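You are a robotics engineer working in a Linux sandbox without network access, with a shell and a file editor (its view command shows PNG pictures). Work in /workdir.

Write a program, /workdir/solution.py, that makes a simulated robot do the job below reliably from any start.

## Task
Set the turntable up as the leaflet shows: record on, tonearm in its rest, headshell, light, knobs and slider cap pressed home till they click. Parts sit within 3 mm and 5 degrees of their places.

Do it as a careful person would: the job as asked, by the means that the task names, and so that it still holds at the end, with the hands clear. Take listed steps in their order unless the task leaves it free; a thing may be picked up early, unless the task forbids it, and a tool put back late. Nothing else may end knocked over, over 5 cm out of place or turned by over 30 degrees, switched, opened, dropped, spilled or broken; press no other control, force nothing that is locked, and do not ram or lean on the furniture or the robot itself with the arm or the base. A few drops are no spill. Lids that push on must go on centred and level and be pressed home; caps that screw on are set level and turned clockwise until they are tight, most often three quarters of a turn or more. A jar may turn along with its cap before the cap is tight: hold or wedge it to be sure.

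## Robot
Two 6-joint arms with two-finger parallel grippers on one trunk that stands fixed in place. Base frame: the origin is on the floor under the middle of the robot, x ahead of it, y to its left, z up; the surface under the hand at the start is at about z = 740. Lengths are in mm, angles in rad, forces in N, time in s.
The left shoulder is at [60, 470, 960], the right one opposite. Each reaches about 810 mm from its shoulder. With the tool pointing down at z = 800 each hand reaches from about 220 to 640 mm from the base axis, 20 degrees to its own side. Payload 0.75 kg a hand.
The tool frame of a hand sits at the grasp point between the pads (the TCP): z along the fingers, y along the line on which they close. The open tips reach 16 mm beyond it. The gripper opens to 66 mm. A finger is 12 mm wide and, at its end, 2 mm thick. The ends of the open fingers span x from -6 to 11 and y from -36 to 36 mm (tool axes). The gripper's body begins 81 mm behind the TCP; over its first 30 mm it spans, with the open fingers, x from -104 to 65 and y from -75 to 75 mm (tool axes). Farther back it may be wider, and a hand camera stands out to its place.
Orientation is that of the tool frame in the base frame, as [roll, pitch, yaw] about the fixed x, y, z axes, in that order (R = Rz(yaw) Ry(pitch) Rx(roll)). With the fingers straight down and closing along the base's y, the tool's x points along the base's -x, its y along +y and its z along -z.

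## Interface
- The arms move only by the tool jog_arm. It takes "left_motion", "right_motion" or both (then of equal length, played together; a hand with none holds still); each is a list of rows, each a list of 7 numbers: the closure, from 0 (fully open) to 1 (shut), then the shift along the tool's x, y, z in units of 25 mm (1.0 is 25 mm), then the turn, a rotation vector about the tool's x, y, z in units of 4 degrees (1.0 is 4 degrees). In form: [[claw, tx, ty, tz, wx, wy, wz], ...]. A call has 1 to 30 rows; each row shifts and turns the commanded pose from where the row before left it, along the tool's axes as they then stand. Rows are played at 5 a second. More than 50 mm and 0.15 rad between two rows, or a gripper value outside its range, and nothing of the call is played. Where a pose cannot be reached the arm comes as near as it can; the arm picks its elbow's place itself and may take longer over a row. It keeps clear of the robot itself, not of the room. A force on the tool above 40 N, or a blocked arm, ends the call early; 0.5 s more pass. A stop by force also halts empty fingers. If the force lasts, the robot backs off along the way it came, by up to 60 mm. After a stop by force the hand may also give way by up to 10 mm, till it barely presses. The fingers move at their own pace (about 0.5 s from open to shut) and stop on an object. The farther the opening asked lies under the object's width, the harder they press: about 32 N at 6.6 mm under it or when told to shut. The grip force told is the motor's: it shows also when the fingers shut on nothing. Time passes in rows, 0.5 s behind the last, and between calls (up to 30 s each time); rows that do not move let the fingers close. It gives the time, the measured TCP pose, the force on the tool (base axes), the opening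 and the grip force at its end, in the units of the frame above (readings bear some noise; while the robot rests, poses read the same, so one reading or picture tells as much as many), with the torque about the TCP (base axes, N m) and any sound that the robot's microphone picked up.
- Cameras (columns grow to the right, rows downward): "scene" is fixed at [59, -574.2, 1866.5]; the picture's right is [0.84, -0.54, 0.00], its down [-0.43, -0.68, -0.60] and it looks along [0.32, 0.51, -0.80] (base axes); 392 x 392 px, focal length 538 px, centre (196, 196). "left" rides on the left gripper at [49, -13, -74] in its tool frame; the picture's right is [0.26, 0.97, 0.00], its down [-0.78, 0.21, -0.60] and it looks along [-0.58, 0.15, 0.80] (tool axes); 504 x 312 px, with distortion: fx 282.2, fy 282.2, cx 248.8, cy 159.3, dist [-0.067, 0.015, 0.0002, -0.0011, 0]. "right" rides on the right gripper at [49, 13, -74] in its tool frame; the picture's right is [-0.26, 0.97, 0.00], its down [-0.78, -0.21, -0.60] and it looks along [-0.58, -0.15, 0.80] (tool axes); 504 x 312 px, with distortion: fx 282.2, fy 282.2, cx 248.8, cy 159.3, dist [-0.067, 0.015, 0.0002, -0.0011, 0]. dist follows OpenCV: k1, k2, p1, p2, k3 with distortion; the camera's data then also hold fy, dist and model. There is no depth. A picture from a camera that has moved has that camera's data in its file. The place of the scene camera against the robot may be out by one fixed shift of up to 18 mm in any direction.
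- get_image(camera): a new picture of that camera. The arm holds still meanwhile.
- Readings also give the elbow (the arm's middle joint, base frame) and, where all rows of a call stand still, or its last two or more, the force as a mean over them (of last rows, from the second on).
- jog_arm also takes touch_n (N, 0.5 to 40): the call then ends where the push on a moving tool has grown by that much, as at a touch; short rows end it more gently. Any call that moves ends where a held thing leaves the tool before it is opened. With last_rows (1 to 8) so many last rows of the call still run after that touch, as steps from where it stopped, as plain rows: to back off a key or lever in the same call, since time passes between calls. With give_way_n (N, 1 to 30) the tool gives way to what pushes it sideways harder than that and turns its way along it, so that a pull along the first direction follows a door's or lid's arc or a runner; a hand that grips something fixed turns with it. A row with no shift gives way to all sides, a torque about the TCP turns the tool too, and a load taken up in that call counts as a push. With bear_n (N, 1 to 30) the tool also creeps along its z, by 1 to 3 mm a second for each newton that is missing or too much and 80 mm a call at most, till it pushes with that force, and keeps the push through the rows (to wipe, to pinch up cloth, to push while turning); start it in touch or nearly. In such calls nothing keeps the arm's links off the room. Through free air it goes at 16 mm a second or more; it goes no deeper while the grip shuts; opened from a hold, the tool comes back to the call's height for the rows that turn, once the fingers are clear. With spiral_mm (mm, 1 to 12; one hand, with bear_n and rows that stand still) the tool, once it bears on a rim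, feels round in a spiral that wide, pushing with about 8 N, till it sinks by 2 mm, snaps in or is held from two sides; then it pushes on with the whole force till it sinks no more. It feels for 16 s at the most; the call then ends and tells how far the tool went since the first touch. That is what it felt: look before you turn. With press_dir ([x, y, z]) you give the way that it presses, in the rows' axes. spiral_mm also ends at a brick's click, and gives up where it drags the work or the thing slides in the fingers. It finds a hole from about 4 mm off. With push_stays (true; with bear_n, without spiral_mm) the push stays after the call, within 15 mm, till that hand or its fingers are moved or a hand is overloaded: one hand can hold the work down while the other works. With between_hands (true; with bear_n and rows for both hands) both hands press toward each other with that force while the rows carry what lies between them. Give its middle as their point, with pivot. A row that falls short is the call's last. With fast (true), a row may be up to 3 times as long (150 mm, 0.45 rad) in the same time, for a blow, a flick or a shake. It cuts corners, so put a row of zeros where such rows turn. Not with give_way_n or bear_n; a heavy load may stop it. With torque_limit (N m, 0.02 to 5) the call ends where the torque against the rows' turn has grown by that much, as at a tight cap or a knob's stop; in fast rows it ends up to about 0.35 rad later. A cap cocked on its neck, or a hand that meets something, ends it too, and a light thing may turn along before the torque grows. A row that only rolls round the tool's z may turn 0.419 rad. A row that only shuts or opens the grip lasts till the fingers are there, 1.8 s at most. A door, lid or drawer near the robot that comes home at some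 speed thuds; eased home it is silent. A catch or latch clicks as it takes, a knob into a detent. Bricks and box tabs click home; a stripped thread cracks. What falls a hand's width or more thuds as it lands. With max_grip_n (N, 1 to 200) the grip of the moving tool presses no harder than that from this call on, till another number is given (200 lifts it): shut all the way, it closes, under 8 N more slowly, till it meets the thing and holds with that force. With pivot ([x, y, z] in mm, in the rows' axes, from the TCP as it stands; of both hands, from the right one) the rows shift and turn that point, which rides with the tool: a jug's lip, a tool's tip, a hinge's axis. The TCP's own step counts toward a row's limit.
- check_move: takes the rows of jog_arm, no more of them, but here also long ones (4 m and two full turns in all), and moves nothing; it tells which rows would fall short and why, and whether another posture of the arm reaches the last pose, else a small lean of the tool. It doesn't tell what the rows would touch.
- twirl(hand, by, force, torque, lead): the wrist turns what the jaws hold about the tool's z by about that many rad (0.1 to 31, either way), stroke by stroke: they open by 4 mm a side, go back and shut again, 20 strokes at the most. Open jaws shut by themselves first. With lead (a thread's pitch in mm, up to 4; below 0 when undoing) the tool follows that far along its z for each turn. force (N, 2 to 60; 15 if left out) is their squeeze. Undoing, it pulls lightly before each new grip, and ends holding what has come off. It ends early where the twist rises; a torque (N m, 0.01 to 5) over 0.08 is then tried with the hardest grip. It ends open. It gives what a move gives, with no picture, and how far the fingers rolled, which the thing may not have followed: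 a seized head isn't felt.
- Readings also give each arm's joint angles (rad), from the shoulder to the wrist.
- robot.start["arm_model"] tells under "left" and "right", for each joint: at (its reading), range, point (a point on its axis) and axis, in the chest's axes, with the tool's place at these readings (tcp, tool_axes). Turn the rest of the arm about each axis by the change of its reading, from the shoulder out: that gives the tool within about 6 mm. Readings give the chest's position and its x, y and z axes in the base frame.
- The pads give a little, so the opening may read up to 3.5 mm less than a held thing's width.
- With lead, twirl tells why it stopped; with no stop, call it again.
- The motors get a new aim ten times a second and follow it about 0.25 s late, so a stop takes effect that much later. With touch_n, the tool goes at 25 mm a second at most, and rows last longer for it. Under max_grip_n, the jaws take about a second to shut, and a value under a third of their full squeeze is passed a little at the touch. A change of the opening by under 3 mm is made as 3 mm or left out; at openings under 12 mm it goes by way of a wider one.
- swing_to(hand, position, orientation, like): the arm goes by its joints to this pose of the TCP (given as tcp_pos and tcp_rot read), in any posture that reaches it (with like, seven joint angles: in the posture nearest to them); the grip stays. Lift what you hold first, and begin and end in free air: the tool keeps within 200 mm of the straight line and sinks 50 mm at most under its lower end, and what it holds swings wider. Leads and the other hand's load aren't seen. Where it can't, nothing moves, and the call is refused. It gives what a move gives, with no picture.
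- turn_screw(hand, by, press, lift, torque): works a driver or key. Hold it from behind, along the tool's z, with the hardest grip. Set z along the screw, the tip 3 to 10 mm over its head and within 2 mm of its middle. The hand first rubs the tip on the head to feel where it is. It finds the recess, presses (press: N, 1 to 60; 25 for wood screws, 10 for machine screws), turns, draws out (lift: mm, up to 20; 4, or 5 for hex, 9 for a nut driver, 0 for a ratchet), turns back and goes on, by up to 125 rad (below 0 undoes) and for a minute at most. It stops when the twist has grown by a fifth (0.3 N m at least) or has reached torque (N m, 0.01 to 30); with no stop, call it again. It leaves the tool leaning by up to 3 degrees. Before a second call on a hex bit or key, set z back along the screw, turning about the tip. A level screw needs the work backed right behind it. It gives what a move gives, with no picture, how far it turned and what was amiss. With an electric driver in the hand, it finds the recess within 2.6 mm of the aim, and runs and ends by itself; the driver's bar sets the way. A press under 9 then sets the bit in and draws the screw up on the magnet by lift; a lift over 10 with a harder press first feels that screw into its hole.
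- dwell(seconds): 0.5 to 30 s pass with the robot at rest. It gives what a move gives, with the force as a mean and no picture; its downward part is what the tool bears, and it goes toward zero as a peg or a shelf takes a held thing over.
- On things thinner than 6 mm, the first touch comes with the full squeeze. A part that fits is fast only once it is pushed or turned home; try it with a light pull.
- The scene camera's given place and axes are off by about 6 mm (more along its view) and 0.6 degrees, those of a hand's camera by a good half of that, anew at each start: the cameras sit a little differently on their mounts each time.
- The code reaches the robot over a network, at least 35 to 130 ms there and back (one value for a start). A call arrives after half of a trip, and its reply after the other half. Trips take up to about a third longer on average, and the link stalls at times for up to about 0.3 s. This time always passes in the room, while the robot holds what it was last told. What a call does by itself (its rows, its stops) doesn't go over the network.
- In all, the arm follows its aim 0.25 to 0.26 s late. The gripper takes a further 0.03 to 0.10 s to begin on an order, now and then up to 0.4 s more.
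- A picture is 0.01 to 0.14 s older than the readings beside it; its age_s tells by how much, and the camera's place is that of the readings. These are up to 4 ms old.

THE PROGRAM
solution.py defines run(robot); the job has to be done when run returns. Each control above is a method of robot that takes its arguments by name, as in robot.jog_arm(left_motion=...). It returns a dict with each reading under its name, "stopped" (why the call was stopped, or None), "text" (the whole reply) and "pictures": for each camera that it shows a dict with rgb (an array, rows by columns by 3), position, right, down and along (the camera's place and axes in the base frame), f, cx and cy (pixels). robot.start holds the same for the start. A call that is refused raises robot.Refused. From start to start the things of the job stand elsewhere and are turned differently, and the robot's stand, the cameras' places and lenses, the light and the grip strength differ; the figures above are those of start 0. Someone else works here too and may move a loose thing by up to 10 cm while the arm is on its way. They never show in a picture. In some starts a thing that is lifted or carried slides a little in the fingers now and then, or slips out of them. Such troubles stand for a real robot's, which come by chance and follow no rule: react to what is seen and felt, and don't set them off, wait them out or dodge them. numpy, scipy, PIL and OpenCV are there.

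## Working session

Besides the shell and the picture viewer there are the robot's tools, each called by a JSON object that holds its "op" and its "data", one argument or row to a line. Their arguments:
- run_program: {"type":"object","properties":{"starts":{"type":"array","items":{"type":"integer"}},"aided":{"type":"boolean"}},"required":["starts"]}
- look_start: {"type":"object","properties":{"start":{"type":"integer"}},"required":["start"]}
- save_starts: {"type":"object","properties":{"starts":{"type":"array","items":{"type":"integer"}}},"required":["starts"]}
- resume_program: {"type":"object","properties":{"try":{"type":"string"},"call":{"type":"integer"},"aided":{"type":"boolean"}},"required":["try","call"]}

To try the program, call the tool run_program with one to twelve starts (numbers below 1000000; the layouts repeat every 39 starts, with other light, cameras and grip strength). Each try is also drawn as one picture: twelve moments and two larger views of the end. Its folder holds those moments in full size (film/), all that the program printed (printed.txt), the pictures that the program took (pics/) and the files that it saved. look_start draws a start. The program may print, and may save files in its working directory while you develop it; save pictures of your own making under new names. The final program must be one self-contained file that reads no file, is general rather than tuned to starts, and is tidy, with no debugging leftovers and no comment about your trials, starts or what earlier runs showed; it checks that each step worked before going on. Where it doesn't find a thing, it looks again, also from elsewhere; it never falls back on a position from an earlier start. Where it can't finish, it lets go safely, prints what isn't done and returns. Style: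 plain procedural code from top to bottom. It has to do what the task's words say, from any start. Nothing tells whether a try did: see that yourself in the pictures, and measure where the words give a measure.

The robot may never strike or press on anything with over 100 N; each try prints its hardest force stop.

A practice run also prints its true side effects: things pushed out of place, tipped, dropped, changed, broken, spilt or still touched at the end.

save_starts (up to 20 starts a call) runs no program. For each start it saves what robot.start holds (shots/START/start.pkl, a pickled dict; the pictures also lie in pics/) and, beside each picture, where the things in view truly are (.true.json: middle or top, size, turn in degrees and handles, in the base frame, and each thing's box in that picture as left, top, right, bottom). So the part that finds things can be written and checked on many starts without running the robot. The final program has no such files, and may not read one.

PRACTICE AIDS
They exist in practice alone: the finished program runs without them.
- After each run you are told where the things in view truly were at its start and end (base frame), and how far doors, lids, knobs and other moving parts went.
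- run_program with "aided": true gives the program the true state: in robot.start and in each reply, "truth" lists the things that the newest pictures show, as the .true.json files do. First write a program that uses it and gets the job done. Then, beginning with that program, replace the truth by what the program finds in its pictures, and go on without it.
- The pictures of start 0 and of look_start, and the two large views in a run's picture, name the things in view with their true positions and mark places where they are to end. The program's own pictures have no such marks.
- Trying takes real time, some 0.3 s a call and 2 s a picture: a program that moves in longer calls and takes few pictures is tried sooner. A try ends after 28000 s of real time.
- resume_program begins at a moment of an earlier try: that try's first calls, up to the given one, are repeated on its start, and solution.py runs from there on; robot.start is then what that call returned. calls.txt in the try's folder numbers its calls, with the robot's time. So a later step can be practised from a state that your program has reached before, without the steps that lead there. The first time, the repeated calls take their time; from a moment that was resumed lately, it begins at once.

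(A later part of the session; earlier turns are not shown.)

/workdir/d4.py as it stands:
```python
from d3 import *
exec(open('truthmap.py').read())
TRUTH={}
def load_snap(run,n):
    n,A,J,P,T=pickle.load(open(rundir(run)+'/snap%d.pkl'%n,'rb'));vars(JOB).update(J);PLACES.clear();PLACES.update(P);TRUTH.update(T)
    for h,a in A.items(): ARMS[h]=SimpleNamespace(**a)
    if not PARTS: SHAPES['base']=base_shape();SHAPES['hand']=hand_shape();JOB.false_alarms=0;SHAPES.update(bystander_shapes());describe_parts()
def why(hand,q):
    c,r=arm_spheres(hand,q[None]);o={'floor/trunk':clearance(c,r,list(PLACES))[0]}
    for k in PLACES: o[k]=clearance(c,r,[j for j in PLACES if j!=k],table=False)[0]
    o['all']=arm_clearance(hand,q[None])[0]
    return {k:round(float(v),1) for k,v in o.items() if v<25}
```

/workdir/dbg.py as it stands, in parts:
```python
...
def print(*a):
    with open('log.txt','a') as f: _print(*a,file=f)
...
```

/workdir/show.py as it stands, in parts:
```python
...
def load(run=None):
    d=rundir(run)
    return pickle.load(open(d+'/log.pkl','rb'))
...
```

```bash
cd /workdir; cat src/90_job.py; cat dbg.py; cat mk.sh
```

```text
# ---------------------------------------------------------------- the job

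def is_done(name):
    return name in JOB.seated and (name in JOB.clicked or not PARTS[name].clicks)


def note_loose(name, T):
    PLACES[name], JOB.evidence[name] = T, 0
    del JOB.seated[name]


def check_tonearm():
    """Looks from up to three sides till it sees the tonearm in its rest. Notes it as loose if it is seen elsewhere."""
    name = "headshell" if "headshell" in JOB.seated else "tonearm"
    seat, pivot, sightings = PARTS[name].seat, PARTS["tonearm"].seat, []
    for side in (0, 0.6, -0.6):
        for view in views_of([apply(PLACES["base"], (*REST, 0))[:2]], 250, (0, side, -1), DECK):
            base = sight_base(view)
            found = measure(view, name, base @ seat, base @ pivot, [0.5, 0.5, 1, 0.03, 0.01, 0.12])
            T = found.T @ inv(seat) @ pivot
            trace("over", name=name, off=off_seat(name, found.T, base), turn=angle_between(base @ pivot, T))
            if found.good and angle_between(base @ pivot, T) < 4:
                return
            if found.good:
                sightings.append((found.support, T))
    if sightings:
        note_loose("tonearm", max(sightings, key=lambda sighting: sighting[0])[1])


def sight_weight():
    """Measures from above where the counterweight sits on its stub. Tells whether it was plainly seen."""
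    name, seat = "counterweight", PARTS["counterweight"].seat
    for view in views_of([apply(PLACES["base"], seat[:3, 3])[:2]], 200, height=DECK + 30):
        base = sight_base(view)
        found = measure(view, name, base @ seat, base @ seat, [0.5, 0.5, 3, 0.02, 0.02, 0.02])
        trace("over", name=name, off=off_seat(name, found.T, base))
        if found.support > 0.7:
            JOB.seated[name] = shift(0, off_seat(name, found.T, base)[1], 0) @ seat
            return True
    return False


def check_weight():
    """Sees to the counterweight, which creeps when the base slides. The base is slid again if it is out of reach."""
    fine = sight_weight() and abs(weight_error()) < 1.6 or nudge_weight() or abs(weight_error()) < 2
    room = None if fine else plan_room("counterweight", np.inf)
    if room:
        tow(*room)
    else:
        JOB.weight_in_doubt = False


def attempt(action, name, leg, stance):
    """Does something with a part. Unless that gets through, the tool's turn in the stance is noted as a poor one."""
    JOB.failed_turns.append(stance.tool[:3, :3])
    action(name, leg)
    JOB.failed_turns.pop()


def sits_as_planned(leg):
    arm, planned = ARMS[leg.hand], leg.start.hold
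    return not arm.mishaps and norm((arm.hold - planned)[:3, 3]) < 3 and angle_between(arm.hold, planned) < 4


def carry_on(name):
    """Makes room for a part if it needs that, or else takes it on the next leg of its way."""
    hand, (cost, legs) = holder(name), plan_legs(name)
    awkward = not legs or not hand and cost > AWKWARD_COST - 2 * JOB.setbacks[name]
    room = plan_room(name, cost) if awkward else None
    if room:
        tow(*room)
    elif legs:
        leg = legs[0]
        if not hand:
            attempt(pick_up, name, leg, leg.start)
        if hand or sits_as_planned(leg):
            attempt(set_down if not leg.end.seat else lay_disc if name in DISCS else seat_part, name, leg, leg.end)
    elif hand:
        put_aside(hand)
    else:
        forget(name)
        raise Setback(f"there is no way to bring the {name} to its place")


def take_a_step(name):
    """Does the next thing that brings a part nearer to its place."""
    for hand, arm in ARMS.items():
        if arm.held not in (None, name):
            put_aside(hand)
    if name in JOB.seated:
        press_from_above(name)
        if name not in JOB.clicked:
            note_loose(name, PLACES[name])
            raise Setback(f"the {name} didn't click")
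        JOB.seated[name] = PARTS[name].seat
        note_base(PLACES["base"])
    elif name not in PLACES and not holder(name):
        JOB.evidence = dict.fromkeys(JOB.evidence, 0)
        look_for(name)
    elif name in ("cap", "light") and name in PLACES and name not in JOB.ends_known:
        tell_ends_apart(name)
    else:
        carry_on(name)


def regroup(setback):
    """Takes the hands out of close quarters and finds out what they still hold."""
    for hand, arm in sorted(ARMS.items(), key=lambda item: not item[1].held):
        lift_off(hand)
        arm.mishaps += 1
        name = arm.held
        if name and arm.width < EMPTY_WIDTH:
            note_release(hand)
            set_opening(hand, 12)
            forget(name)
        elif name and not sight_held(take_picture(hand), hand) and name not in DISCS and arm.mishaps > 1:
            put_aside(hand)
            forget(name)
    if isinstance(setback, Missing) and str(setback) == "base":
        before = PLACES["base"][:3, 3]
        for hand in ARMS:
            park(hand)
        look_for_base(before)
        JOB.false_alarms += norm(PLACES["base"][:3, 3] - before) < 3
    elif isinstance(setback, Missing):
        forget(str(setback))
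    elif JOB.part and PARTS[JOB.part].host == "tonearm" and JOB.setbacks[JOB.part] % 3 == 2:
        check_tonearm()


def next_part():
    return next((name for name in PARTS if not is_done(name)), None)


def assemble():
    """Works on the first part that isn't done, tries again after each setback, and looks the whole over at the end."""
    steps, setback = Counter(), None
    while steps[JOB.part] < 40 and JOB.setbacks[JOB.part] < 9:
        steps[JOB.part] += 1
        try:
            if setback:
                pending, setback = setback, None
                regroup(pending)
            if JOB.weight_in_doubt and is_done(JOB.part) and is_done("counterweight"):
                check_weight()
                continue
            if JOB.part != next_part():
                JOB.part, JOB.failed_turns, JOB.false_alarms = next_part(), [], 0
                trace("part")
            if JOB.part:
                take_a_step(JOB.part)
                continue
            check_tonearm()
            if not next_part():
                check_weight()
                return
        except Setback as trouble:
            trace("SETBACK", why=repr(trouble))
            setback = trouble
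            JOB.setbacks[JOB.part] += 1
    raise Setback(f"no headway with the {JOB.part or 'last check'} ({setback})")


def stand_clear():
    """Puts down what the hands still hold and takes them away."""
    for hand, arm in ARMS.items():
        with suppress(Setback):
            lift_off(hand)
            if arm.held:
                put_aside(hand)
        with suppress(Setback):
            park(hand)


def run(robot):
    wake_up(robot)
    SHAPES.update(bystander_shapes(), base=base_shape(), hand=hand_shape())
    describe_parts()
    try:
        get_bearings()
        assemble()
    except Exception as trouble:
        trace("crash", why=trouble)
        print("Stopped:", trouble)
    stand_clear()
    undone = [name for name in PARTS if not is_done(name) or name == "counterweight" and abs(weight_error()) > 3]
    print("Not done: " + ", ".join(undone) if undone else "The turntable is set up.")

# ================= development aids
import pickle, time
QUIET=[0];LAST=[];STOP=[];LOG=[];TRUTH={}
_print=print
def print(*a):
    with open('log.txt','a') as f: _print(*a,file=f)
np.set_printoptions(precision=2,suppress=True,linewidth=200)
def fmt(x):
    if isinstance(x,np.ndarray): return '['+' '.join('%.1f'%(v*(57.3 if len(x)==6 and i>2 and fmt.rad else 1)) for i,v in enumerate(x))+']'
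    return '%.1f'%x if isinstance(x,float) else str(x)
def trace(tag,view=None,found=None,**k):
    head='%4d %4.0f '%(JOB.robot.n,JOB.reply['clock'])
    if tag=='part':
        if LAST: true_off(LAST[-1])
        if JOB.part: LAST.append(JOB.part);snap(JOB.part)
        if STOP and JOB.part==STOP[0]: raise SystemExit
        return
    if tag=='crash' and not isinstance(k['why'],Setback):
        import traceback;print('CRASH',traceback.format_exc())
    if tag=='plan':
        lean=lambda T:np.degrees(np.arccos(-T[2,2]))
        print(head+'PLAN %s %.1f'%(k['name'],k['cost']-LEG_COST*len(k['legs'])),'+'.join('%s%s%.0f/%.0f(%s)'%(l.hand[0].upper(),'*'*int(l.start.askew),lean(l.start.tool),lean(l.end.tool),'cam below' if l.end.tool[2,0]<0 else 'cam above') for l in k['legs']));return
    o=[]
    if QUIET[0] and found is not None and tag!='base': return
    for a,b in k.items(): fmt.rad=a in('miss','change');o.append(a+' '+fmt(b))
    if found is not None: o.insert(0,'v%d support %.2f count %d surprise %.1f'%(view['i'],found['support'],found['count'],found.get('surprise',0)));view.setdefault('fits',[]).append((tag,found))
    print(head+tag,*o)
def snap(label):
    n=JOB.robot.n;print('SNAP',n,label)
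    pickle.dump((n,{h:dict(vars(a)) for h,a in ARMS.items()},{k:v for k,v in vars(JOB).items() if k not in('robot','reply')},PLACES,TRUTH),open('snap%d.pkl'%n,'wb'))
def restore(robot,path):
    n,A,J,P,T=pickle.load(open(path,'rb'));robot.n=n;JOB.robot=robot;vars(JOB).update(J);PLACES.update(P);TRUTH.update(T)
    for h,a in A.items(): ARMS[h]=SimpleNamespace(**{'aim_is_sure':True,**a})
    SHAPES['base']=base_shape();SHAPES['hand']=hand_shape();JOB.false_alarms=0;JOB.weight_in_doubt=getattr(JOB,"weight_in_doubt",False);SHAPES.update(bystander_shapes());describe_parts();take_readings(robot.start)
class Spy:
    def __init__(s,r): s.r=r;s.start=r.start;s.Refused=r.Refused;s.n=0;s.note(r.start)
    def note(s,r):
        T=r.get('truth') or [];B=next((t for t in T if t['name']=='turntable base'),TRUTH.get('turntable base'))
        for t in T:
            old=TRUTH.get(t['name']);mine=[k for k,v in NAMES.items() if v==t['name']]
            if B: t['rel']=rz(-B['yaw'])@np.subtract(t['centre'],B['centre'])
            if old and not (t['name']==NAMES.get(getattr(JOB,'part',None)) and JOB.part in JOB.handled) and not TOWING:
                d=np.subtract(t['centre'],old['centre'])
                if norm(d)>3.5 and not (mine and mine[0] in JOB.seated and 'rel' in old and norm(t['rel']-old['rel'])<3.5): print('     MOVED',s.n,t['name'],d,'turn %.0f'%wrap(t['yaw']-old['yaw']),'tilt',t['tilt'])
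            TRUTH[t['name']]=t
    def __getattr__(s,name):
        def f(**k):
            r=getattr(s.r,name)(**k);s.note(r);s.n+=1
            if name=='check_move': return r
            extra=[l for l in r['text'].split('\n') if not l.startswith(('clock','left','right','chest','truth')) and name!='get_image']
            extra=[l for l in extra if 'since the first touch' not in l and 'stops so far' not in l]
            if extra or r['stopped']: print('     call',s.n,name,*[e[:150] for e in extra or [r['stopped']]],r.get('heard',''))
            LOG.append(('call',dict(n=s.n,name=name,args=k,r={a:b for a,b in r.items() if a not in('pictures','text')})))
            return r
        return f
_mv=make_view
def make_view(hand,picture):
    v=_mv(hand,picture);v['n']=JOB.robot.n;v['i']=sum(t=='view' for t,_ in LOG);v['truth']=dict(TRUTH);v['places']=dict(PLACES);v['cam']=camera_pose(hand)
    for t,o in LOG:
        if t=='view' and 'live' in o and o['i']<v['i']-1: o.pop('live').pop('slopes',None)
    LOG.append(('view',dict({a:b for a,b in v.items() if a!='image'},fits=v.setdefault('fits',[]),live=v)));return v
def save():
    for t,v in LOG:
        if t=='view':
            v.pop('live',None)
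    import resource;print('RSS',resource.getrusage(0).ru_maxrss//1000,'CPU %.0f'%time.process_time())
    pickle.dump((LOG,{h:dict(vars(a)) for h,a in ARMS.items()},JOB.sightings,JOB.stands),open('log.pkl','wb'))
NAMES={'hub':'spindle hub','platter':'platter','slipmat':'slipmat','adapter':'single adapter','record':'vinyl record','tonearm':'tonearm','counterweight':'counterweight','headshell':'headshell','red knob':'red knob','yellow knob':'yellow knob','blue knob':'blue knob','cap':'slider cap','light':'target light','rack':'record rack','tray':'parts block','leaflet':'leaflet','base':'turntable base'}
def true_pose(name,t):
    y=t['yaw'];c=np.array(t['centre']);R=rz(y)
    if name in('base','rack','tray','leaflet'): return pose(R,[c[0],c[1],TABLE])
    if name=='platter': R=rz(y+30)
    if t['tilt']>45:
        if name in('slipmat','record','counterweight'): R=rz(y)@rx(90)
        if name=='cap': R=rz(y+90)@rx(90)@rz(90)
        if name=='light': R=rz(y+90)@rx(90)
    m=SHAPES[name]['middle']*([0,1,1] if name=='headshell' else 1)
    T=pose(R,c-R@m)
    low=apply(T,SHAPES[name]['points'])[:,2].min()
    if abs(low-TABLE)<2: T[2,3]+=TABLE-low
    return T
def true_off(name):
    if NAMES[name] not in TRUTH: return
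    B=true_pose('base',TRUTH['turntable base']);t=TRUTH[NAMES[name]];m=SHAPES[name]['middle']*([0,1,1] if name=='headshell' else 1)
    print('     TRUE',name,apply(inv(B),t['centre'])-apply(PARTS[name].seat,m),'tilt',t['tilt'],'yaw %.0f'%wrap(t['yaw']-TRUTH['turntable base']['yaw']))
_run=run
def run(robot):
    robot=Spy(robot)
    try:
        R=open('/workdir/resume.txt').read().split()
        if R:
            restore(robot,'/workdir/runs/%s/snap%s.pkl'%(R[0],R[1]))
            try:
                STOP.extend(list(PARTS)[int(R[2]):][:1]);JOB.part=None;JOB.setbacks=Counter()
                if not isinstance(JOB.towed,dict): JOB.towed={}
                assemble()
            except (Setback,SystemExit) as e: print('STOPPED',e)
            stand_clear()
        else: _run(robot)
        if TRUTH:
            robot.get_image(camera='scene');print('END')
            for name in JOB.seated: true_off(name)
    finally: save()
_ts=take_stock
def take_stock(v,*a):
    QUIET[0]=1;_ts(v,*a);QUIET[0]=0;v.pop('slopes',None)
_play=play
def play(hand,aims,rest=3,**o):
    arm=ARMS[hand];a,q=arm.aim.copy(),arm.q.copy();r=_play(hand,aims,rest)
    LOG.append(('play',dict(n=JOB.robot.n,hand=hand,a0=a,q0=q,a1=arm.aim.copy(),q1=arm.q.copy(),rows=len(aims),o=o,bias=arm.bias.copy(),force=arm.force)));return r
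TOWING=[]
_tow=tow
def tow(*a):
    TOWING.append(1)
    try: _tow(*a)
    finally: TOWING.clear()
#!/bin/bash
cat src/*.py dbg.py "$@" > solution.py && python -c "import solution;solution.run"
```

```bash
cd /workdir; cat src/60_sight.py; cat s9.py; cat q7.py; cat sm.sh fin.sh lg.sh
```

```text
# ---------------------------------------------------------------- measuring things that are about where expected

def holder(name):
    return next((hand for hand, arm in ARMS.items() if arm.held == name), None)


def blockers_in(view, but):
    """The fingers and all things other than the named ones, as they stand in a camera's frame."""
    eye = inv(view["T"])
    found = [(finger_shape(view["width"]), inv(camera_pose(view["hand"])), 0.8)]
    found += [(SHAPES[name], eye @ T, -0.5 if name == "base" else 0.3) for name, T in PLACES.items()
              if name not in (*but, "unseen")]
    for hand, arm in ARMS.items():
        if arm.held not in (None, *but):
            found.append((SHAPES[arm.held], eye @ tool_pose(hand) @ arm.hold, 1.5))
        if hand != view["hand"]:
            found += [(form, eye @ tool_pose(hand), 2) for form in (finger_shape(arm.width), SHAPES["hand"])]
    return found


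def add_sighting(view, found, stand):
    JOB.sightings.append(dict(hand=view["hand"], q=view["q"], stand=stand, T=found["T"], information=found["information"]))
    calibrate()
    view["T"] = tool_pose(view["hand"], view["q"]) @ camera_pose(view["hand"])
    if JOB.stands:
        note_base(JOB.stands[-1])


def add_stand(T):
    """Notes that the base now stands somewhere else."""
    JOB.stands.append(pose(rz(heading(T[:3, 0])), [*T[:2, 3], TABLE]))


def sight_fingers(view):
    """Measures how the camera sits against the fingers."""
    eye = ARMS[view["hand"]].camera
    found = fit(view, finger_shape(view["width"]), inv(eye), carry_matrix(eye) * ERROR_SPREADS[7], tries=4000)
    if found["support"] > 0.7:
        add_sighting(view, found, None)
    return found["support"] > 0.7


def note_base(base):
    """Notes where the base and the parts that sit on it are."""
    PLACES["base"] = base
    for name, T in JOB.seated.items():
        PLACES[name] = base @ T


def fit_base(view, T, spread):
    """Fits the base, with the parts on it hiding what is behind them. A good fit is then freed of the guess's pull."""
    covers = [dict(s, middle=apply(seat, s["middle"]), planes=s["planes"] @ inv(seat))
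              for name, seat in JOB.seated.items() for s in SHAPES[name]["solids"]]
    form = dict(SHAPES["base"], solids=SHAPES["base"]["solids"] + covers)
    blockers = blockers_in(view, ["base", *JOB.seated])
    found = fit(view, form, T, spread, blockers, tries=6000, keep=3)
    trace("base", view, found)
    if found["support"] > 0.7 and found["count"] > 100:
        freed = refine(view, form, found["T"], found["T"], 3 * spread, blockers, (1, 0.7))
        found.update(T=freed["T"], information=freed["information"])
    return found


def sight_base(view):
    """The base's pose as this picture shows it, or as noted if it shows little of it. The calibration learns from it."""
    expected, A, noise = sighting_slopes(view["hand"], view["q"], len(JOB.stands) - 1)
    for slide in (0, 7):
        doubt = 2 * A @ JOB.doubt @ A.T + 16 * noise + slide ** 2 * np.diag([1, 1, 0, 0, 0, 3e-5])
        found = fit_base(view, expected, np.linalg.cholesky(doubt))
        if found["count"] < 60:
            break
        if found["support"] > 0.7 and (slide or found["surprise"] < 4):
            if slide:
                add_stand(view["T"] @ found["T"])
            if slide or found["count"] > 100:
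                add_sighting(view, found, len(JOB.stands) - 1)
            view["shows_base"] = True
            return view["T"] @ found["T"]
    if found["count"] > 90 and found["support"] < 0.42 - 0.12 * JOB.false_alarms:
        raise Missing("base")
    return PLACES["base"]


def measure(view, name, T, axes, sizes, tries=2500, through=()):
    """Fits a thing whose pose T is known to within the sizes: three shifts and three turns in the frame axes."""
    spread = carry_matrix(inv(T) @ axes) * sizes
    found = fit(view, SHAPES[name], inv(view["T"]) @ T, spread, blockers_in(view, [name, *through]), tries)
    trace(name, view, found)
    return SimpleNamespace(T=view["T"] @ found["T"], support=found["support"], count=found["count"], fit=found,
                           evidence=found["evidence"], good=found["support"] > 0.6 and found["count"] > 25)


def measure_lying(view, name, T, doubt, turn, tries=2500, through=()):
    """Fits a thing that rests on something level, within doubt mm and turn rad of T."""
    tilt, axes = 0.03 if name in DISCS else 0.008, shift(apply(T, SHAPES[name]["middle"]))
    found = measure(view, name, T, axes, [doubt, doubt, 1, tilt, tilt, turn], tries, through)
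    if name == "platter" and found.good:
        spoke_turns = [found.T @ pose(rz(angle)) for angle in range(-60, 60, 10)]
        found = max((measure(view, name, T, axes, [0.3, 0.3, 0.3, 0.002, 0.002, 0.1], 100, through) for T in spoke_turns),
                    key=lambda candidate: candidate.evidence)
    return found


def sight_lying(view, name):
    """Measures a thing that lies near its noted place, and notes the new one."""
    for doubt, turn in ((3, 0.06), (7, 0.2)):
        found = measure_lying(view, name, PLACES[name], doubt, turn)
        if found.good:
            PLACES[name], JOB.evidence[name] = found.T, found.evidence
            return
    raise Missing(name)


def sight_from_aside(view, hand, tool):
    """Measures along the sight line of a hand's own camera, with the other hand's picture, how a part sits in it."""
    arm = ARMS[hand]
    at, own_line = apply(tool, TIP - [0, 0, 5]), tool[:3, :3] @ ry(SIGHT_SLANT)[:, 2]
    across = unit(np.cross(at - view["T"][:3, 3], own_line))
    axes = pose(np.c_[across, np.cross(own_line, across), own_line], at)
    found = measure(view, arm.held, tool @ arm.hold, axes, [0.8, 0.3, 3, 0.012, 0.05, 0.01])
    if found.good:
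        trace("aside", change=step_of(inv(axes) @ found.T @ inv(tool @ arm.hold) @ axes))
        arm.hold = inv(tool) @ found.T
    return found.good


def sight_held(view, hand):
    """Measures how a part sits in a hand. A picture tells little about how far away a small part is."""
    arm, tool = ARMS[hand], tool_pose(hand)
    depth = min(2, (SHAPES[arm.held]["radius"] / 40) ** 2)
    for sizes in ([2, 0.6, depth, 0.025, 0.06, 0.025], [6, 1, 3 * depth + 1, 0.12, 0.3, 0.15]):
        found = measure(view, arm.held, tool @ arm.hold, tool @ pose(ry(SIGHT_SLANT), TIP - [0, 0, 5]), sizes)
        if found.good:
            trace("hold", change=step_of(inv(tool) @ found.T @ inv(arm.hold)))
            arm.hold = inv(tool) @ found.T
            return True
    return False


from d4 import *
import sys,glob,time
src=open('dbg.py').read();exec(src[src.index('def true_pose'):src.index('def true_off')])
for d in sys.argv[1:]:
    run=str(int(d.split('/')[1][:3]))+'_'+d.split('start')[1]
    V,C=getrun(run)
    n=sorted(int(f.split('snap')[1][:-4]) for f in glob.glob(d+'/snap*.pkl'))[0]
    TRUTH.clear();load_snap(run,n);old=dict(PLACES);B=PLACES['base'];PLACES.clear();PLACES['base']=B;JOB.evidence={};JOB.bare_table=np.zeros((0,2))
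    V=[v for v in V if v['n']<=n and v['i']>1]
    k=max(i for i,v in enumerate(V[:16]) if any(t=='base' for t,_ in v['fits']))+1
    views,survey=V[1:k],[v for v in V[k:] if not v['fits']]
    for view in views: view["T"] = tool_pose(view["hand"], view["q"]) @ camera_pose(view["hand"])
    t=time.process_time()
    for v in survey: take_stock(v,THINGS);v.pop('slopes',None)
    first=[k for k in THINGS if k not in PLACES]
    for v in survey+views: take_stock(v,[name for name in THINGS if name not in PLACES or name == "rack"]);v.pop('slopes',None)
    o=[]
    for k in THINGS:
        if k not in PLACES: o.append('NO '+k);continue
        if NAMES[k] not in TRUTH: continue
        e=norm(apply(PLACES[k],SHAPES[k]['middle'])-TRUTH[NAMES[k]]['centre'])
        if e>16: o.append('WRONG %s %.0f ev %.0f'%(k,e,JOB.evidence[k]))
        elif JOB.evidence[k]<1.4*np.clip(SHAPES[k]['radius']/3,10,22): o.append('weak %s %.0f'%(k,JOB.evidence[k]))
    print(run,len(survey),'%.0fs'%(time.process_time()-t),'first',first,o,flush=True)
from d4 import *
import sys
run=sys.argv[1];a,b=int(sys.argv[2]),int(sys.argv[3]);hand=sys.argv[4]
V,C=getrun(run)
for c in C:
    if a<=c['n']<=b and c['name']!='get_image':
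        r=c['r'];h=c['args'].get('hand') or [k[:-7] for k in c['args'] if k.endswith('motion')][0]
        print(c['n'],c['name'],h,'%.0f'%r['clock'],r[h+'_tcp_pos'],np.delete(r[h+'_joint angles'],2),'F',r[h+'_ft_force'],'elbow',r[h+'_elbow'],(r['stopped'] or '')[:30])
        if c['name']=='swing_to': print('        aim',np.round(c['args']['position']),np.delete(np.round(c['args']['like'],2),2))
o=OTHER[hand];print('other',r[o+'_tcp_pos'],np.delete(r[o+'_joint angles'],2),r[o+'_elbow'])
#!/bin/bash
for d in runs/$(printf %03d $1)_start${2:-*}; do echo "== $d"; grep -E "${3:-SETBACK|MOVED|Stopped|Not done|set up|REFUSED|RSS}" $d/log.txt | sed 's/SETBACK why Setback//' | cut -c1-${W:-130} | awk '{k=$0; sub(/^ *[0-9]+ +[0-9]+ /,"",k); gsub(/[0-9]+/,"",k); if(k==p){n++}else{if(n)print "   (x" n+1 ")"; n=0; print}; p=k} END{if(n)print "   (x" n+1 ")"}'; tail -3 $d/printed.txt; done
#!/bin/bash
# worst true offsets at the end
for d in runs/$(printf %03d $1)_start*; do echo -n "$d: "; sed -n '/^END/,$p' $d/log.txt | python -c "
import sys,re
o=[]
for l in sys.stdin:
    m=re.match(r'\s*TRUE (.*?) \[(.*)\] tilt (\S+) yaw (\S+)',l)
    if m:
        v=[float(x) for x in m[2].split()];d=sum(x*x for x in v)**.5;y=float(m[4])
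        if d>1.8 or m[1] in('cap','tonearm','headshell') and abs((y+90)%180-90)>2.5: o.append('%s %s yaw %s'%(m[1],v,m[4]))
print(o)"; done
#!/bin/bash
# lg.sh run start [from part] [to part]
d=$(ls -d runs/$(printf %03d $1)_start${2:-*} | head -1); grep -v "stops so far: [0-9]*, the hardest at [0-9]* N *$" $d/log.txt | sed -n "/SNAP.* ${3:-hub}/,/SNAP.* ${4:-ZZZ}/p" | cut -c1-${W:-150}
```

```bash
cd /workdir; python q7.py 043_start211 424 440 right 2>&1 | head -60; ./lg.sh 43 211 headshell | head -60
```

```text
Traceback (most recent call last):
  File "/workdir/q7.py", line 4, in <module>
    V,C=getrun(run)
        ~~~~~~^^^^^
  File "/workdir/d3.py", line 8, in getrun
    LOG,A,JOB.sightings,JOB.stands=pickle.load(open(rundir(run)+'/log.pkl','rb'))[:4]
                                                    ~~~~~~^^^^^
  File "/workdir/show.py", line 7, in rundir
    return glob.glob(f'runs/{int(a[0]):03d}_start'+(a[1] if len(a)>1 else '*'))[0]
           ~~~~~~~~~~~~~~~~~~~~~~~~~~~~~~~~~~~~~~~~~~~~~~~~~~~~~~~~~~~~~~~~~~~~^^^
IndexError: list index out of range
SNAP 350 headshell
 350  571 PLAN headshell 5.3 R0/0(cam above)+L30/30(cam above)
 355  579 headshell v69 support 0.92 count 144 surprise 0.6
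 358  584 settled miss [-0.9 -0.2 -0.8 0.0 0.2 0.0]
 359  585 shut width 16.8 wanted 18 miss [-1.0 -0.7 -0.8 -0.2 0.1 -0.4]
 361  587 headshell v70 support 0.95 count 110 surprise 2.4
 361  587 hold change [0.2 -1.1 -0.8 0.4 -0.6 -0.6]
 365  594 headshell v71 support 0.85 count 110 surprise 0.2
 365  594 hold change [0.0 0.0 0.1 -0.2 -0.1 -0.1]
 367  598 down miss [1.1 -0.8 -0.4 -0.4 -0.1 -0.1]
 371  604 headshell v72 support 0.94 count 145 surprise 0.4
 371  604 PLAN headshell 4.5 L30/30(cam above)
 378  612 headshell v73 support 0.78 count 156 surprise 0.9
 380  617 settled miss [0.1 -0.1 0.5 -0.0 -0.1 -0.2]
 381  618 shut width 16.8 wanted 18 miss [-0.5 0.9 -0.0 0.3 0.1 0.0]
 383  620 headshell v74 support 0.91 count 128 surprise 1.0
 383  620 hold change [0.6 -0.5 0.3 0.0 1.3 0.3]
 383  620 swing refused q [1.0 0.6 1.8 0.8 0.4 1.9] to [0.9 0.6 0.9 -0.4 1.1 -2.2]
 391  651 base v75 support 0.87 count 220 surprise 0.9
 396  658 base v76 support 0.84 count 141 surprise 1.0
 397  658 headshell v77 support 0.86 count 124 surprise 0.2
 397  658 hold change [-0.1 0.0 0.1 0.2 0.4 -0.2]
 397  658 base v77 support 0.89 count 205 surprise 0.8
 397  658 headshell v76 support 0.82 count 66 surprise 1.2
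 397  658 aside change [0.8 0.0 -0.9 -0.0 0.4 0.3]
 397  658 tonearm v77 support 0.92 count 85 surprise 1.6
 397  658 host change [0.1 0.3 -0.1 -1.2 0.0 -0.3]
 409  674 close miss [0.8 -0.3 1.6 -0.0 0.0 0.4]
 410  676 stuck goal 4.7 left 9.6 miss [-0.0 -2.1 1.9 0.3 0.2 -0.2]
 412  684 stuck goal 3.4 left 9.2 miss [0.0 -2.2 0.4 0.3 0.6 -0.2]
 414  693 stuck goal 3.4 left 9.3 miss [0.0 -2.9 0.8 0.3 0.6 -0.2]
 416  701 stuck goal 3.4 left 9.4 miss [0.0 -2.4 -0.5 0.5 0.8 -0.0]
 418  710 stuck goal 3.3 left 9.1 miss [0.0 -2.2 -0.3 0.5 0.7 -0.0]
 420  718 stuck goal 3.3 left 9.1 miss [-0.0 -3.0 2.0 0.4 0.5 -0.2]
 420  718 SETBACK why Setback("the part doesn't go in")
 423  722 headshell v78 support 0.92 count 125 surprise 1.4
 423  722 hold change [0.2 -0.2 1.2 -0.2 0.6 -0.6]
 423  722 PLAN headshell 6.1 L29/29(cam above)
 427  725 base v79 support 0.89 count 221 surprise 0.7
     call 431 swing_to stopped (right hand): the force on the tool passed its limit at 40 N (the readings are from after the stop); the commanded pose
     call 434 swing_to stopped (right hand): the arm was blocked; the commanded pose is now the measured one 
     call 436 swing_to stopped (right hand): the force on the tool passed its limit at 40 N (the readings are from after the stop); the commanded pose
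 442  758 base v80 support 0.93 count 94 surprise 0.6
 443  758 headshell v81 support 0.91 count 127 surprise 0.3
 443  758 hold change [0.0 -0.0 0.1 -0.3 -0.4 -0.2]
 443  758 base v81 support 0.84 count 204 surprise 0.6
 443  758 headshell v80 support 0.84 count 66 surprise 0.5
 443  758 aside change [0.2 -0.0 -0.6 -0.2 0.6 0.0]
 443  758 tonearm v81 support 0.95 count 86 surprise 2.4
 443  758 host change [0.1 0.5 0.2 -1.5 0.2 0.6]
 455  774 close miss [0.3 0.8 -2.3 0.3 0.3 -0.1]
 456  776 stuck goal 5.2 left 9.0 miss [-0.0 -0.1 1.6 0.6 0.5 -0.4]
 457  782 in left 6.1 miss [-6.2 1.7 2.5 0.3 -0.3 0.4]
 461  792 swing refused q [0.9 0.4 1.7 0.0 0.7 2.6] to [0.9 0.7 1.5 0.0 0.7 2.6]
 464  796 base v82 support 0.00 count 0 surprise 0.0
 466  799 close miss [0.5 0.1 0.1 -0.0 -0.1 -0.1]
 474  812 press n 17.5 left 1.5 miss [-0.8 -0.2 -1.5 0.0 0.1 -0.1] force [1.3 1.1 22.6]
     call 478 jog_arm heard: snap snap
 478  819 press n 12.5 left 0.4 miss [-0.5 2.2 3.3 -0.2 -0.4 0.4] force [13.1 -2.4 1.0]
 485  831 base v83 support 0.87 count 222 surprise 1.1
```

```bash
cd /workdir; python q7.py 43_211 383 442 right 2>&1 | cut -c1-200 | grep -v "jog_arm left"; python - <<'E'
import pickle
d=pickle.load(open('shots/0/start.pkl','rb'))
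print(d['arm_model']['right']['range'])
E
```

```text
389 swing_to left 650 [539.3, 22.6, 846.1] [ 0.86  1.03  0.68 -0.42  1.1  -2.18] F [-8.6, 10.3, 1.4] elbow [248.0, 251.0, 1061.9] 
        aim [544.  18. 861.] [ 0.86  1.03  0.65 -0.42  1.11 -2.19]
393 swing_to right 656 [575.0, -92.4, 905.4] [0.38 0.86 1.1  1.23 1.02 2.44] F [-9.3, -3.5, 2.7] elbow [307.0, -372.0, 1112.0] 
        aim [578. -89. 919.] [0.38 0.85 1.08 1.23 1.02 2.45]
394 jog_arm right 657 [575.9, -92.0, 905.7] [0.38 0.86 1.1  1.23 1.02 2.44] F [-8.9, -5.1, 1.7] elbow [306.9, -372.0, 1111.1] 
395 jog_arm right 658 [576.1, -91.8, 906.1] [0.38 0.86 1.1  1.23 1.02 2.44] F [-7.3, -3.8, 1.9] elbow [306.9, -372.0, 1111.1] 
424 swing_to left 723 [552.0, 23.1, 890.4] [ 0.84  1.    0.61 -0.39  1.14 -2.22] F [12.9, -13.1, -0.9] elbow [248.9, 257.9, 1073.1] 
        aim [551.  19. 919.] [ 0.85  0.95  0.62 -0.4   1.13 -2.21]
425 swing_to left 724 [542.9, 23.3, 846.5] [ 0.85  1.07  0.6  -0.39  1.15 -2.22] F [-8.6, 8.9, 0.5] elbow [252.0, 251.1, 1052.0] 
        aim [544.  18. 859.] [ 0.86  1.06  0.58 -0.39  1.15 -2.22]
429 swing_to right 730 [621.4, -90.8, 1002.4] [0.35 1.12 0.26 1.   1.33 2.98] F [-0.2, 0.6, 0.3] elbow [338.1, -368.0, 1038.0] 
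        aim [ 622.  -93. 1018.] [0.35 1.13 0.19 1.   1.35 3.01]
430 swing_to right 734 [526.6, -100.7, 1082.5] [ 0.52  0.91  0.12  0.48  1.76 -1.87] F [27.3, 14.7, 13.2] elbow [297.8, -334.9, 1095.9] 
        aim [ 510. -106. 1131.] [ 0.52  0.47  0.82  0.49  1.32 -2.1 ]
431 swing_to right 736 [532.6, -95.8, 1027.7] [ 0.5   0.99  0.16  0.54  1.75 -1.78] F [7.1, 3.5, 2.0] elbow [309.0, -334.0, 1074.0] stopped (right hand): the forc
        aim [ 536. -107.  966.] [ 0.45  0.59  1.21  0.78  1.   -1.92]
432 swing_to right 737 [543.0, -86.3, 1007.3] [ 0.48  1.06  0.13  0.63  1.7  -1.89] F [30.4, 16.2, 14.4] elbow [318.1, -335.1, 1055.0] 
        aim [ 544.  -88. 1048.] [ 0.48  0.76  0.61  0.64  1.41 -2.08]
433 swing_to right 740 [513.2, -103.8, 950.7] [ 0.48  1.15  0.13  0.65  1.88 -1.03] F [31.0, 17.1, 11.8] elbow [324.2, -332.2, 1028.0] 
        aim [ 468. -127.  962.] [ 0.48  0.39  1.55  0.81  0.93 -1.43]
434 swing_to right 743 [578.3, -99.2, 976.0] [0.36 1.17 0.18 0.95 1.58 2.69] F [10.0, 3.1, 7.2] elbow [340.0, -364.0, 1023.1] stopped (right hand): the arm 
        aim [ 576. -107. 1061.] [0.35 0.6  1.13 1.27 1.02 2.91]
435 swing_to right 748 [571.1, -81.9, 933.3] [ 0.46  1.19  0.14  0.63  1.57 -2.52] F [28.0, 13.4, 3.9] elbow [329.3, -335.2, 1017.1] 
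        aim [567. -80. 996.] [ 0.47  0.77  0.79  0.69  1.18 -2.78]
436 swing_to right 750 [569.4, -86.2, 942.1] [ 0.44  1.16  0.18  0.7   1.57 -2.33] F [4.8, 1.4, 6.9] elbow [330.1, -341.9, 1024.2] stopped (right hand): the forc
        aim [ 568. -106.  908.] [ 0.39  0.78  1.14  1.03  0.99 -2.67]
437 swing_to right 752 [774.9, -162.9, 1035.9] [ 0.47  1.19  0.13 -0.48  0.59 -1.17] F [30.3, 3.5, 12.3] elbow [327.9, -333.9, 1017.0] 
        aim [ 766. -163. 1110.] [ 0.47  0.99  0.37 -0.64  0.43 -0.98]
438 swing_to right 754 [705.5, -47.9, 1146.6] [ 0.49  1.01  0.4  -1.55 -0.33 -0.07] F [6.8, 3.4, -5.9] elbow [312.2, -334.0, 1068.9] 
        aim [ 696.  -50. 1181.] [ 0.5   0.97  0.39 -1.56 -0.34 -0.06]
439 swing_to right 756 [568.4, -80.1, 974.7] [ 0.52  0.84  0.66 -2.65 -1.26  1.04] F [14.2, 7.0, 0.9] elbow [288.9, -340.9, 1117.0] 
        aim [ 565.  -77. 1001.] [ 0.52  0.8   0.66 -2.65 -1.26  1.05]
440 swing_to right 757 [574.3, -76.8, 923.3] [ 0.52  0.95  0.61 -2.66 -1.26  1.04] F [-12.9, -8.3, -0.3] elbow [302.0, -333.1, 1086.9] 
        aim [576. -72. 937.] [ 0.52  0.94  0.58 -2.65 -1.26  1.05]
441 jog_arm right 758 [574.9, -76.3, 922.9] [ 0.52  0.95  0.61 -2.66 -1.26  1.04] F [-6.5, -4.1, 0.4] elbow [302.0, -333.1, 1086.9] 
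other [552.9, 23.0, 819.2] [ 0.84  1.17  0.49 -0.38  1.16 -2.24] [260.0, 247.0, 1022.9]
[[-3.05433, 3.05433], [-1.81514, 1.22173], [0.0, 0.0], [0.03491, 3.10669], [-3.05433, 3.05433], [-1.8326, 2.19911], [-3.05433, 3.05433]]
```

```bash
cd /workdir; ./lg.sh 43 209 light | head -40; cat src/70_plan.py
```

```text
SNAP 778 light
 782 1339 light v129 support 0.79 count 106 surprise 1.0
 782 1339 light v129 support 0.56 count 103 surprise 1.7
 785 1343 light v130 support 0.84 count 90 surprise 1.5
 785 1343 light v130 support 0.54 count 102 surprise 1.1
 785 1343 ends votes [81.0 30.4]
 785 1343 PLAN light 3.8 R37/52(cam below)
 792 1353 light v131 support 0.82 count 112 surprise 3.2
     call 800 jog_arm stopped in row 3 (right hand): the force on the tool passed its limit at 45 N (the readings are from after the stop); the comman
 800 1364 SETBACK why Setback('the hand was stopped')
 802 1369 PLAN light 4.2 R45/45(cam above)
 805 1374 light v132 support 0.87 count 109 surprise 1.4
 807 1378 settled miss [-0.8 -0.1 0.4 0.1 -0.0 -0.2]
 808 1380 shut width 12.1 wanted 13.7 miss [-0.9 0.2 0.8 0.1 0.1 -0.0]
 810 1382 light v133 support 0.91 count 84 surprise 1.1
 810 1382 hold change [-0.3 0.6 0.0 -0.1 -0.4 0.1]
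 814 1388 base v134 support 0.92 count 253 surprise 1.3
 816 1390 light v135 support 0.78 count 85 surprise 0.9
 816 1390 hold change [-0.4 0.1 0.3 -0.3 0.9 -0.2]
 816 1390 base v135 support 0.90 count 246 surprise 0.6
 820 1396 close miss [-0.4 -0.2 0.4 0.3 0.2 -0.1]
 821 1398 stuck goal 6.1 left 9.9 miss [-0.3 -0.6 0.0 0.1 0.2 -0.2]
 823 1406 in left 7.3 miss [-0.5 -0.8 -7.3 -0.3 0.1 0.0]
     call 827 jog_arm heard: snap snap
 827 1412 press n 12.5 left 0.1 miss [0.2 0.4 -0.1 0.3 -0.2 0.0] force [1.9 2.2 10.7]
 831 1418 base v136 support 0.92 count 271 surprise 1.0
 831 1418 light v136 support 0.90 count 104 surprise 0.5
 831 1418 result off [0.4 -0.1 -0.7] tilt 0.3
     TRUE light [ 0.09 -0.49 -0.3 ] tilt 0 yaw 144
 835 1424 base v137 support 0.85 count 285 surprise 1.2
 835 1424 headshell v137 support 0.90 count 102 surprise 1.4
 835 1424 over name headshell off [-0.9 -0.8 -1.9] turn 1.1
 838 1426 base v138 support 0.95 count 310 surprise 0.4
 838 1426 counterweight v138 support 0.93 count 55 surprise 0.8
 838 1426 over name counterweight off [0.2 -0.2 -0.0]
The turntable is set up.
END
     TRUE hub [-0.35 -0.48 -0.25] tilt 0 yaw -44
     TRUE platter [-0.35 -0.48  0.  ] tilt 0 yaw 113
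     TRUE slipmat [-0.28  0.51  0.5 ] tilt 180 yaw 145
# ---------------------------------------------------------------- choosing hands and holds
# A stop is a pose of a part, with all the stances in which a hand can hold it there.
# A leg takes the part from one stop to another in one hand and with one hold.

def off_seat(name, T, base):
    """How far the middle of a part at T is from its place, in the base's frame."""
    return apply(inv(base) @ T, SHAPES[name]["middle"]) - apply(PARTS[name].seat, SHAPES[name]["middle"])


def seat_poses(name):
    """Poses in which a part may be brought to its seat. A disc comes in a little aslant and is let go above it."""
    part, seat = PARTS[name], PLACES["base"] @ PARTS[name].seat
    if name in DISCS:
        return np.array([seat @ pose(rz(turn)) @ shift(0, 0, 10) @ pose(ry(-slant)) @ flip
                         for turn in range(0, 360, 5) for slant in (3, 6) for flip in part.turns[[0, 36]]])
    if name == "platter":
        return np.array([seat @ pose(rz(turn)) @ T for turn in range(0, 120, 10) for T in part.turns])
    return seat @ part.turns


def lying_poses(name):
    """The like poses of a loose part, with its foot on the table if it is about there."""
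    height = apply(PLACES[name], SHAPES[name]["points"])[:, 2].min() - TABLE
    return moved(PLACES[name], -height * UP * (abs(height) < 4)) @ PARTS[name].turns


def askew_tools(name, tools):
    """Tool poses that meet a part a little askew, so that it turns as the fingers shut, and what they cost."""
    tips, found = tools @ shift(TIP - [0, 0, 5]), [(tools, 0.0)]
    for angle in (-13, -7, 7, 13):
        found.append((tips @ pose(rx(angle)) @ shift([0, 0, 5] - TIP), 2 + abs(angle) / 3 + 20 * (name in DISCS)))
    for angle in (-36, -24, -12, 12, 24, 36) if name in ("light", "cap") else ():
        turned_tips = tips.copy()
        turned_tips[..., :3, :3] = rz(angle) @ tips[..., :3, :3]
        found.append((turned_tips @ shift([0, 0, 5] - TIP), 2 + abs(angle) / 6))
    return found


def make_stop(name, holds, poses, leave, seat=False, askew=False):
    """The reachable stances for a part in any of the poses, from which it can be taken away by the shift leave."""
    exact, found = poses[None] @ holds[:, None], []
    for tools, price in askew_tools(name, exact) if askew else [(exact, 0.0)]:
        wrist = tools[..., 2, 3] - 97 * tools[..., 2, 2] - 60 * np.abs(tools[..., 2, 1])
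        hold, turn = np.nonzero((tools[..., 2, 2] < 0.1) & (wrist > TABLE + 10) & (seat | (np.abs(tools[..., 2, 1]) < 0.3)))
        tools = tools[hold, turn]
        extra = price + (np.arccos(np.clip(-tools[:, 2, 2], -1, 1)) / 0.9) ** 2
        extra += 100 * (name == "light" and price > 0) * (np.abs(holds[hold, 2, 1]) > 0.9)
        extra += (name not in DISCS) * (1 if seat else 30) * exact[hold, turn, 2, 1] ** 2
        extra += 12 * (seat and PARTS[name].host == "tonearm") * (tools[:, :3, 0] @ unit(leave) < 0.3)
        extra += sum(2.0 * ((tools[:, :3, :3] * R).sum((1, 2)) > 2.93) for R in JOB.failed_turns)
        for (h, hand), side in product(enumerate(ARMS), (1, -1)):
            q = np.array([rough_joints(hand, T, side) for T in (tools, tools @ shift(0, 0, -STANDOFF), shift(leave) @ tools)])
            room = joint_room(hand, q).min(0) - (np.ptp(q, axis=0).max(1) > 0.8)
            bend = (q[..., 2] * JOINT_SIGNS[hand][2]).min(0)
            cost = extra + 2 * np.exp(-np.maximum(room, 0) / 0.12) + 3 * np.exp((0.35 - bend) / 0.3) + 0.25 * np.abs(q[0, :, 3])
            k = np.flatnonzero(room > 0.02)
            found.append((h * len(holds) + hold[k], cost[k], tools[k], poses[turn[k]], np.linalg.inv(holds)[hold[k]], q[1, k], q[2, k], np.full(len(k), price > 0)))
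    stop = dict(zip(("way", "cost", "tool", "pose", "hold", "back", "away", "askew"), map(np.concatenate, zip(*found))))
    return SimpleNamespace(**stop, opening=np.zeros(len(stop["way"])), leave=leave, seat=seat)


def check_stance(name, stop, k, hand, width):
    """Settles how far the fingers open in a stance, and adds to its cost for passing close to other things."""
    T, options = stop.tool[k], []
    path = np.array([T @ shift(0, 0, -back) for back in (0, 10, 24, STANDOFF)] + [moved(T, stop.leave)])
    forearm = clearance(forearm_centres(link_frames(hand, stop.back[k][None])), FOREARM_RADIUS)[0]
    skew = np.abs(np.sin(np.arccos(np.abs(T[:3, 1] @ stop.pose[k][:3, :3]).max().clip(0, 1)))) * stop.askew[k]
    for play_room, price in ((16, 0), (8, 0.5 if stop.seat else 1.5)):
        opening = min(FULL_OPENING, width + play_room + 30 * skew)
        gap = min(hand_clearance(hand, path, opening, [name]).min(), forearm)
        options.append((price + 3 * np.exp(-gap / 2) + 8 * max(0.3 - gap, 0) if gap > -1.2 else np.inf, opening))
        if options[0][0] < 1.2:
            break
    price, stop.opening[k] = min(options)
    stop.cost[k] += price


def table_room(points, skip):
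    """For each set of points just above the table, the least gap to the table's edge and to the things on it."""
    edges = ConvexHull(JOB.bare_table).equations
    return np.minimum(clearance(points, 8, skip, table=False),
                      -(points[..., :2] @ edges[:, :2].T + edges[:, 2]).max((1, 2)))


def free_spots(name, footprint):
    """A few spots spread over the table round which the points of a part's footprint are free."""
    footprint = footprint[np.unique(np.round(footprint[:, :2] / 10), axis=0, return_index=True)[1]] * [1, 1, 0]
    grid = np.array(list(product(range(235, 580, 15), range(-345, 346, 15), [TABLE])), float)
    gaps, spots = table_room(grid[:, None] + footprint + 12 * UP, [name]), []
    for aim in STAGING_AIMS:
        k = np.argmin(norm(grid[:, :2] - aim) - 5 * gaps + 1000 * (gaps < 5))
        if gaps[k] >= 5 and all(norm(grid[k] - other) > 50 for other in spots):
            spots.append(grid[k])
    return spots


def staging_poses(name):
    """Poses in which a part can be set down, to be taken anew."""
    form = SHAPES[name]
    for rest in () if name in DISCS else form["rests"]:
        centred = moved(rest, -(rest[:3, :3] @ form["middle"]) * [1, 1, 0])
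        for turn in range(0, 360, 360 if form["order"] > 6 and abs(rest[2, 2]) > 0.9 else 30):
            T = pose(rz(turn)) @ centred
            yield from (moved(T, spot) for spot in free_spots(name, apply(T, form["points"])))


def best_route(name, stops, widths, prices, held=None):
    """The cheapest chain of legs from the first stop to the second, by way of the others."""
    def cheapest(stop):
        costs = np.full(2 * len(widths), np.inf)
        np.minimum.at(costs, stop.way, stop.cost)
        return costs + np.tile(prices, 2) / 2

    costs = np.array([cheapest(stop) for stop in stops])
    if held:
        costs[0] = np.where(np.arange(costs.shape[1]) == held, 0, np.inf)
    while True:
        to_go, routes = np.full(len(stops), np.inf), [[] for _ in stops]
        to_go[1] = 0
        for _ in range(3):
            onward = (costs + to_go[:, None])[1:]
            ends, total = onward.argmin(0) + 1, costs + onward.min(0) + LEG_COST
            routes = [[(a, ends[w], w)] + routes[ends[w]] if total[a, w] < to_go[a] else routes[a]
                      for a, w in enumerate(total.argmin(1))]
            to_go = np.minimum(to_go, total.min(1))
        legs, settled = [], True
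        for a, b, way in routes[0]:
            hand, hold = list(ARMS)[way // len(widths)], way % len(widths)
            ends = []
            for i in (a, b)[bool(held) and a == 0:]:
                stop = stops[i]
                k = np.argmin(np.where(stop.way == way, stop.cost, np.inf))
                if not stop.opening[k]:
                    check_stance(name, stop, k, hand, widths[hold])
                    costs[i], settled = cheapest(stop), False
                ends.append(SimpleNamespace(**{key: getattr(stop, key)[k] for key in STANCE_KEYS}, leave=stop.leave, seat=stop.seat))
            legs.append(SimpleNamespace(hand=hand, width=widths[hold], start=ends[0], end=ends[-1]))
        if settled:
            return to_go[0], legs


def plan_legs(name):
    """The cost and the legs of bringing a part to its seat, from where it lies or from the hand that has it."""
    part, hand, lift = PARTS[name], holder(name), UP * (42 if name in DISCS else 22)
    holds, widths, prices, held = part.holds, part.widths, part.costs, None
    if hand:
        holds, widths, prices = np.r_[holds, [inv(ARMS[hand].hold)]], np.r_[widths, ARMS[hand].width + 2], np.r_[prices, 0]
        held = (list(ARMS).index(hand) + 1) * len(holds) - 1
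    out_of_seat = PLACES["base"][:3, :3] @ part.way * -(part.engaged + part.hover)
    seat = make_stop(name, holds, seat_poses(name), out_of_seat, seat=True)
    seat.cost[seat.way == held] += 100 * bool(hand and ARMS[hand].mishaps > 1)
    start = np.zeros((0, 4, 4)) if hand else lying_poses(name)
    leave = out_of_seat if not hand and norm(off_seat(name, PLACES[name], PLACES["base"])) < part.engaged else lift
    stops = [make_stop(name, holds, start, leave), seat]
    cost, legs = best_route(name, stops, widths, prices, held)
    if cost > 2 * LEG_COST + 3:
        stops[0] = make_stop(name, holds, start, leave, askew=True)
        stops += [make_stop(name, holds, T @ part.turns, lift) for T in staging_poses(name)]
        for stop in stops[2:] if hand else ():
            stop.cost[(stop.way % len(holds) == len(holds) - 1) & (stop.way != held)] = np.inf
        cost, legs = best_route(name, stops, widths, prices, held)
    trace("plan", name=name, cost=cost, legs=legs)
    return cost, legs


def riders(thing):
    """The parts that go along when the base or the rack is slid."""
    return list(JOB.seated) if thing == "base" else [name for name in DISCS if name in PLACES.keys() - JOB.seated]


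def note_slid(thing, T):
    step = T @ inv(PLACES[thing])
    for name in [thing, *riders(thing)]:
        PLACES[name] = step @ PLACES[name]


def plan_towing(thing, goal):
    """The best leg for sliding the base, held by a bare post, or the rack, held by a pair of rails. May be None."""
    now, holds = PLACES[thing], []
    way = (goal - now)[:3, 3]
    along = unit(way) @ now[:3, :3]
    for x, y in product((-60, 60), (-29, 29)) if thing == "rack" else ():
        holds += grips((x, y, 33), EYE[1], -UP, 18, 6, np.arange(-75, 76, 7.5))
    for name, (spot, width) in BARE_POSTS.items() if thing == "base" else ():
        for turn in range(0, 360, 15) if name not in JOB.seated else ():
            price = norm(np.cross((*spot, 0), along)) / 20 + 2 - 2 * abs(rz(turn)[0] @ along)
            holds += grips((*spot, DECK + 8), rz(turn)[0], -UP, width, 4, np.arange(-60, 61, 10), [1], price)
    if not holds:
        return None
    tools, widths, prices = map(np.array, zip(*holds))
    stop = make_stop(thing, tools, now[None], way)
    stop.leave = np.zeros(3)
    for k, hand in enumerate(ARMS):
        lever = np.cross(stop.tool[:, :3, 3] - SHOULDERS[hand], unit(way))[:, 2] * (thing == "base")
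        stop.cost += np.where(stop.way // len(tools) == k, np.inf if ARMS[hand].held else (lever / 250) ** 4, 0)
    return next(iter(best_route(None, [stop, stop], widths, prices)[1]), None)


def towing_goals(name):
    """Groups of places, the best first, to which the rack or the base may be slid and still be about where it was."""
    if name in riders("rack") and "rack" in PLACES and "rack" not in JOB.towed:
        rack = PLACES["rack"]
        toward = unit((SHOULDERS[nearer_first(rack[:3, 3])[0]] - rack[:3, 3]) * [1, 1, 0])
        for turn, size in product((20, -20, 10, -10), (28, 14)):
            yield "rack", [moved(rack @ pose(rz(turn)), toward * size)]
    for turn in range(0, 360, 45):
        ways = [rz(turn) @ (size, 0, 0) - JOB.towed.get("base", 0) for size in (40, 28)]
        yield "base", [moved(PLACES["base"], way) for way in ways if 15 < norm(way) < 65]


def plan_room(name, cost):
    """A small move of the rack or the base that makes a part much easier to fit: thing, goal and leg, or None."""
    best, least = None, cost - 6
    for thing, goals in towing_goals(name):
        now, (x, y, _) = PLACES[thing], SHAPES[thing]["points"].max(0)
        footprint = list(product(np.linspace(-x, x, 25), np.linspace(-y, y, 19), [12]))
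        goal = next((T for T in goals if table_room(apply(T, footprint)[None], [thing, *riders(thing)])[0] > 0), None)
        if goal is not None and (not best or best[0] == thing):
            note_slid(thing, goal)
            cost = plan_legs(name)[0]
            note_slid(thing, now)
            leg = plan_towing(thing, goal) if cost < least else None
            if leg and cost + leg.start.cost / 2 < least:
                best, least = (thing, goal, leg), cost + leg.start.cost / 2
    return best
```

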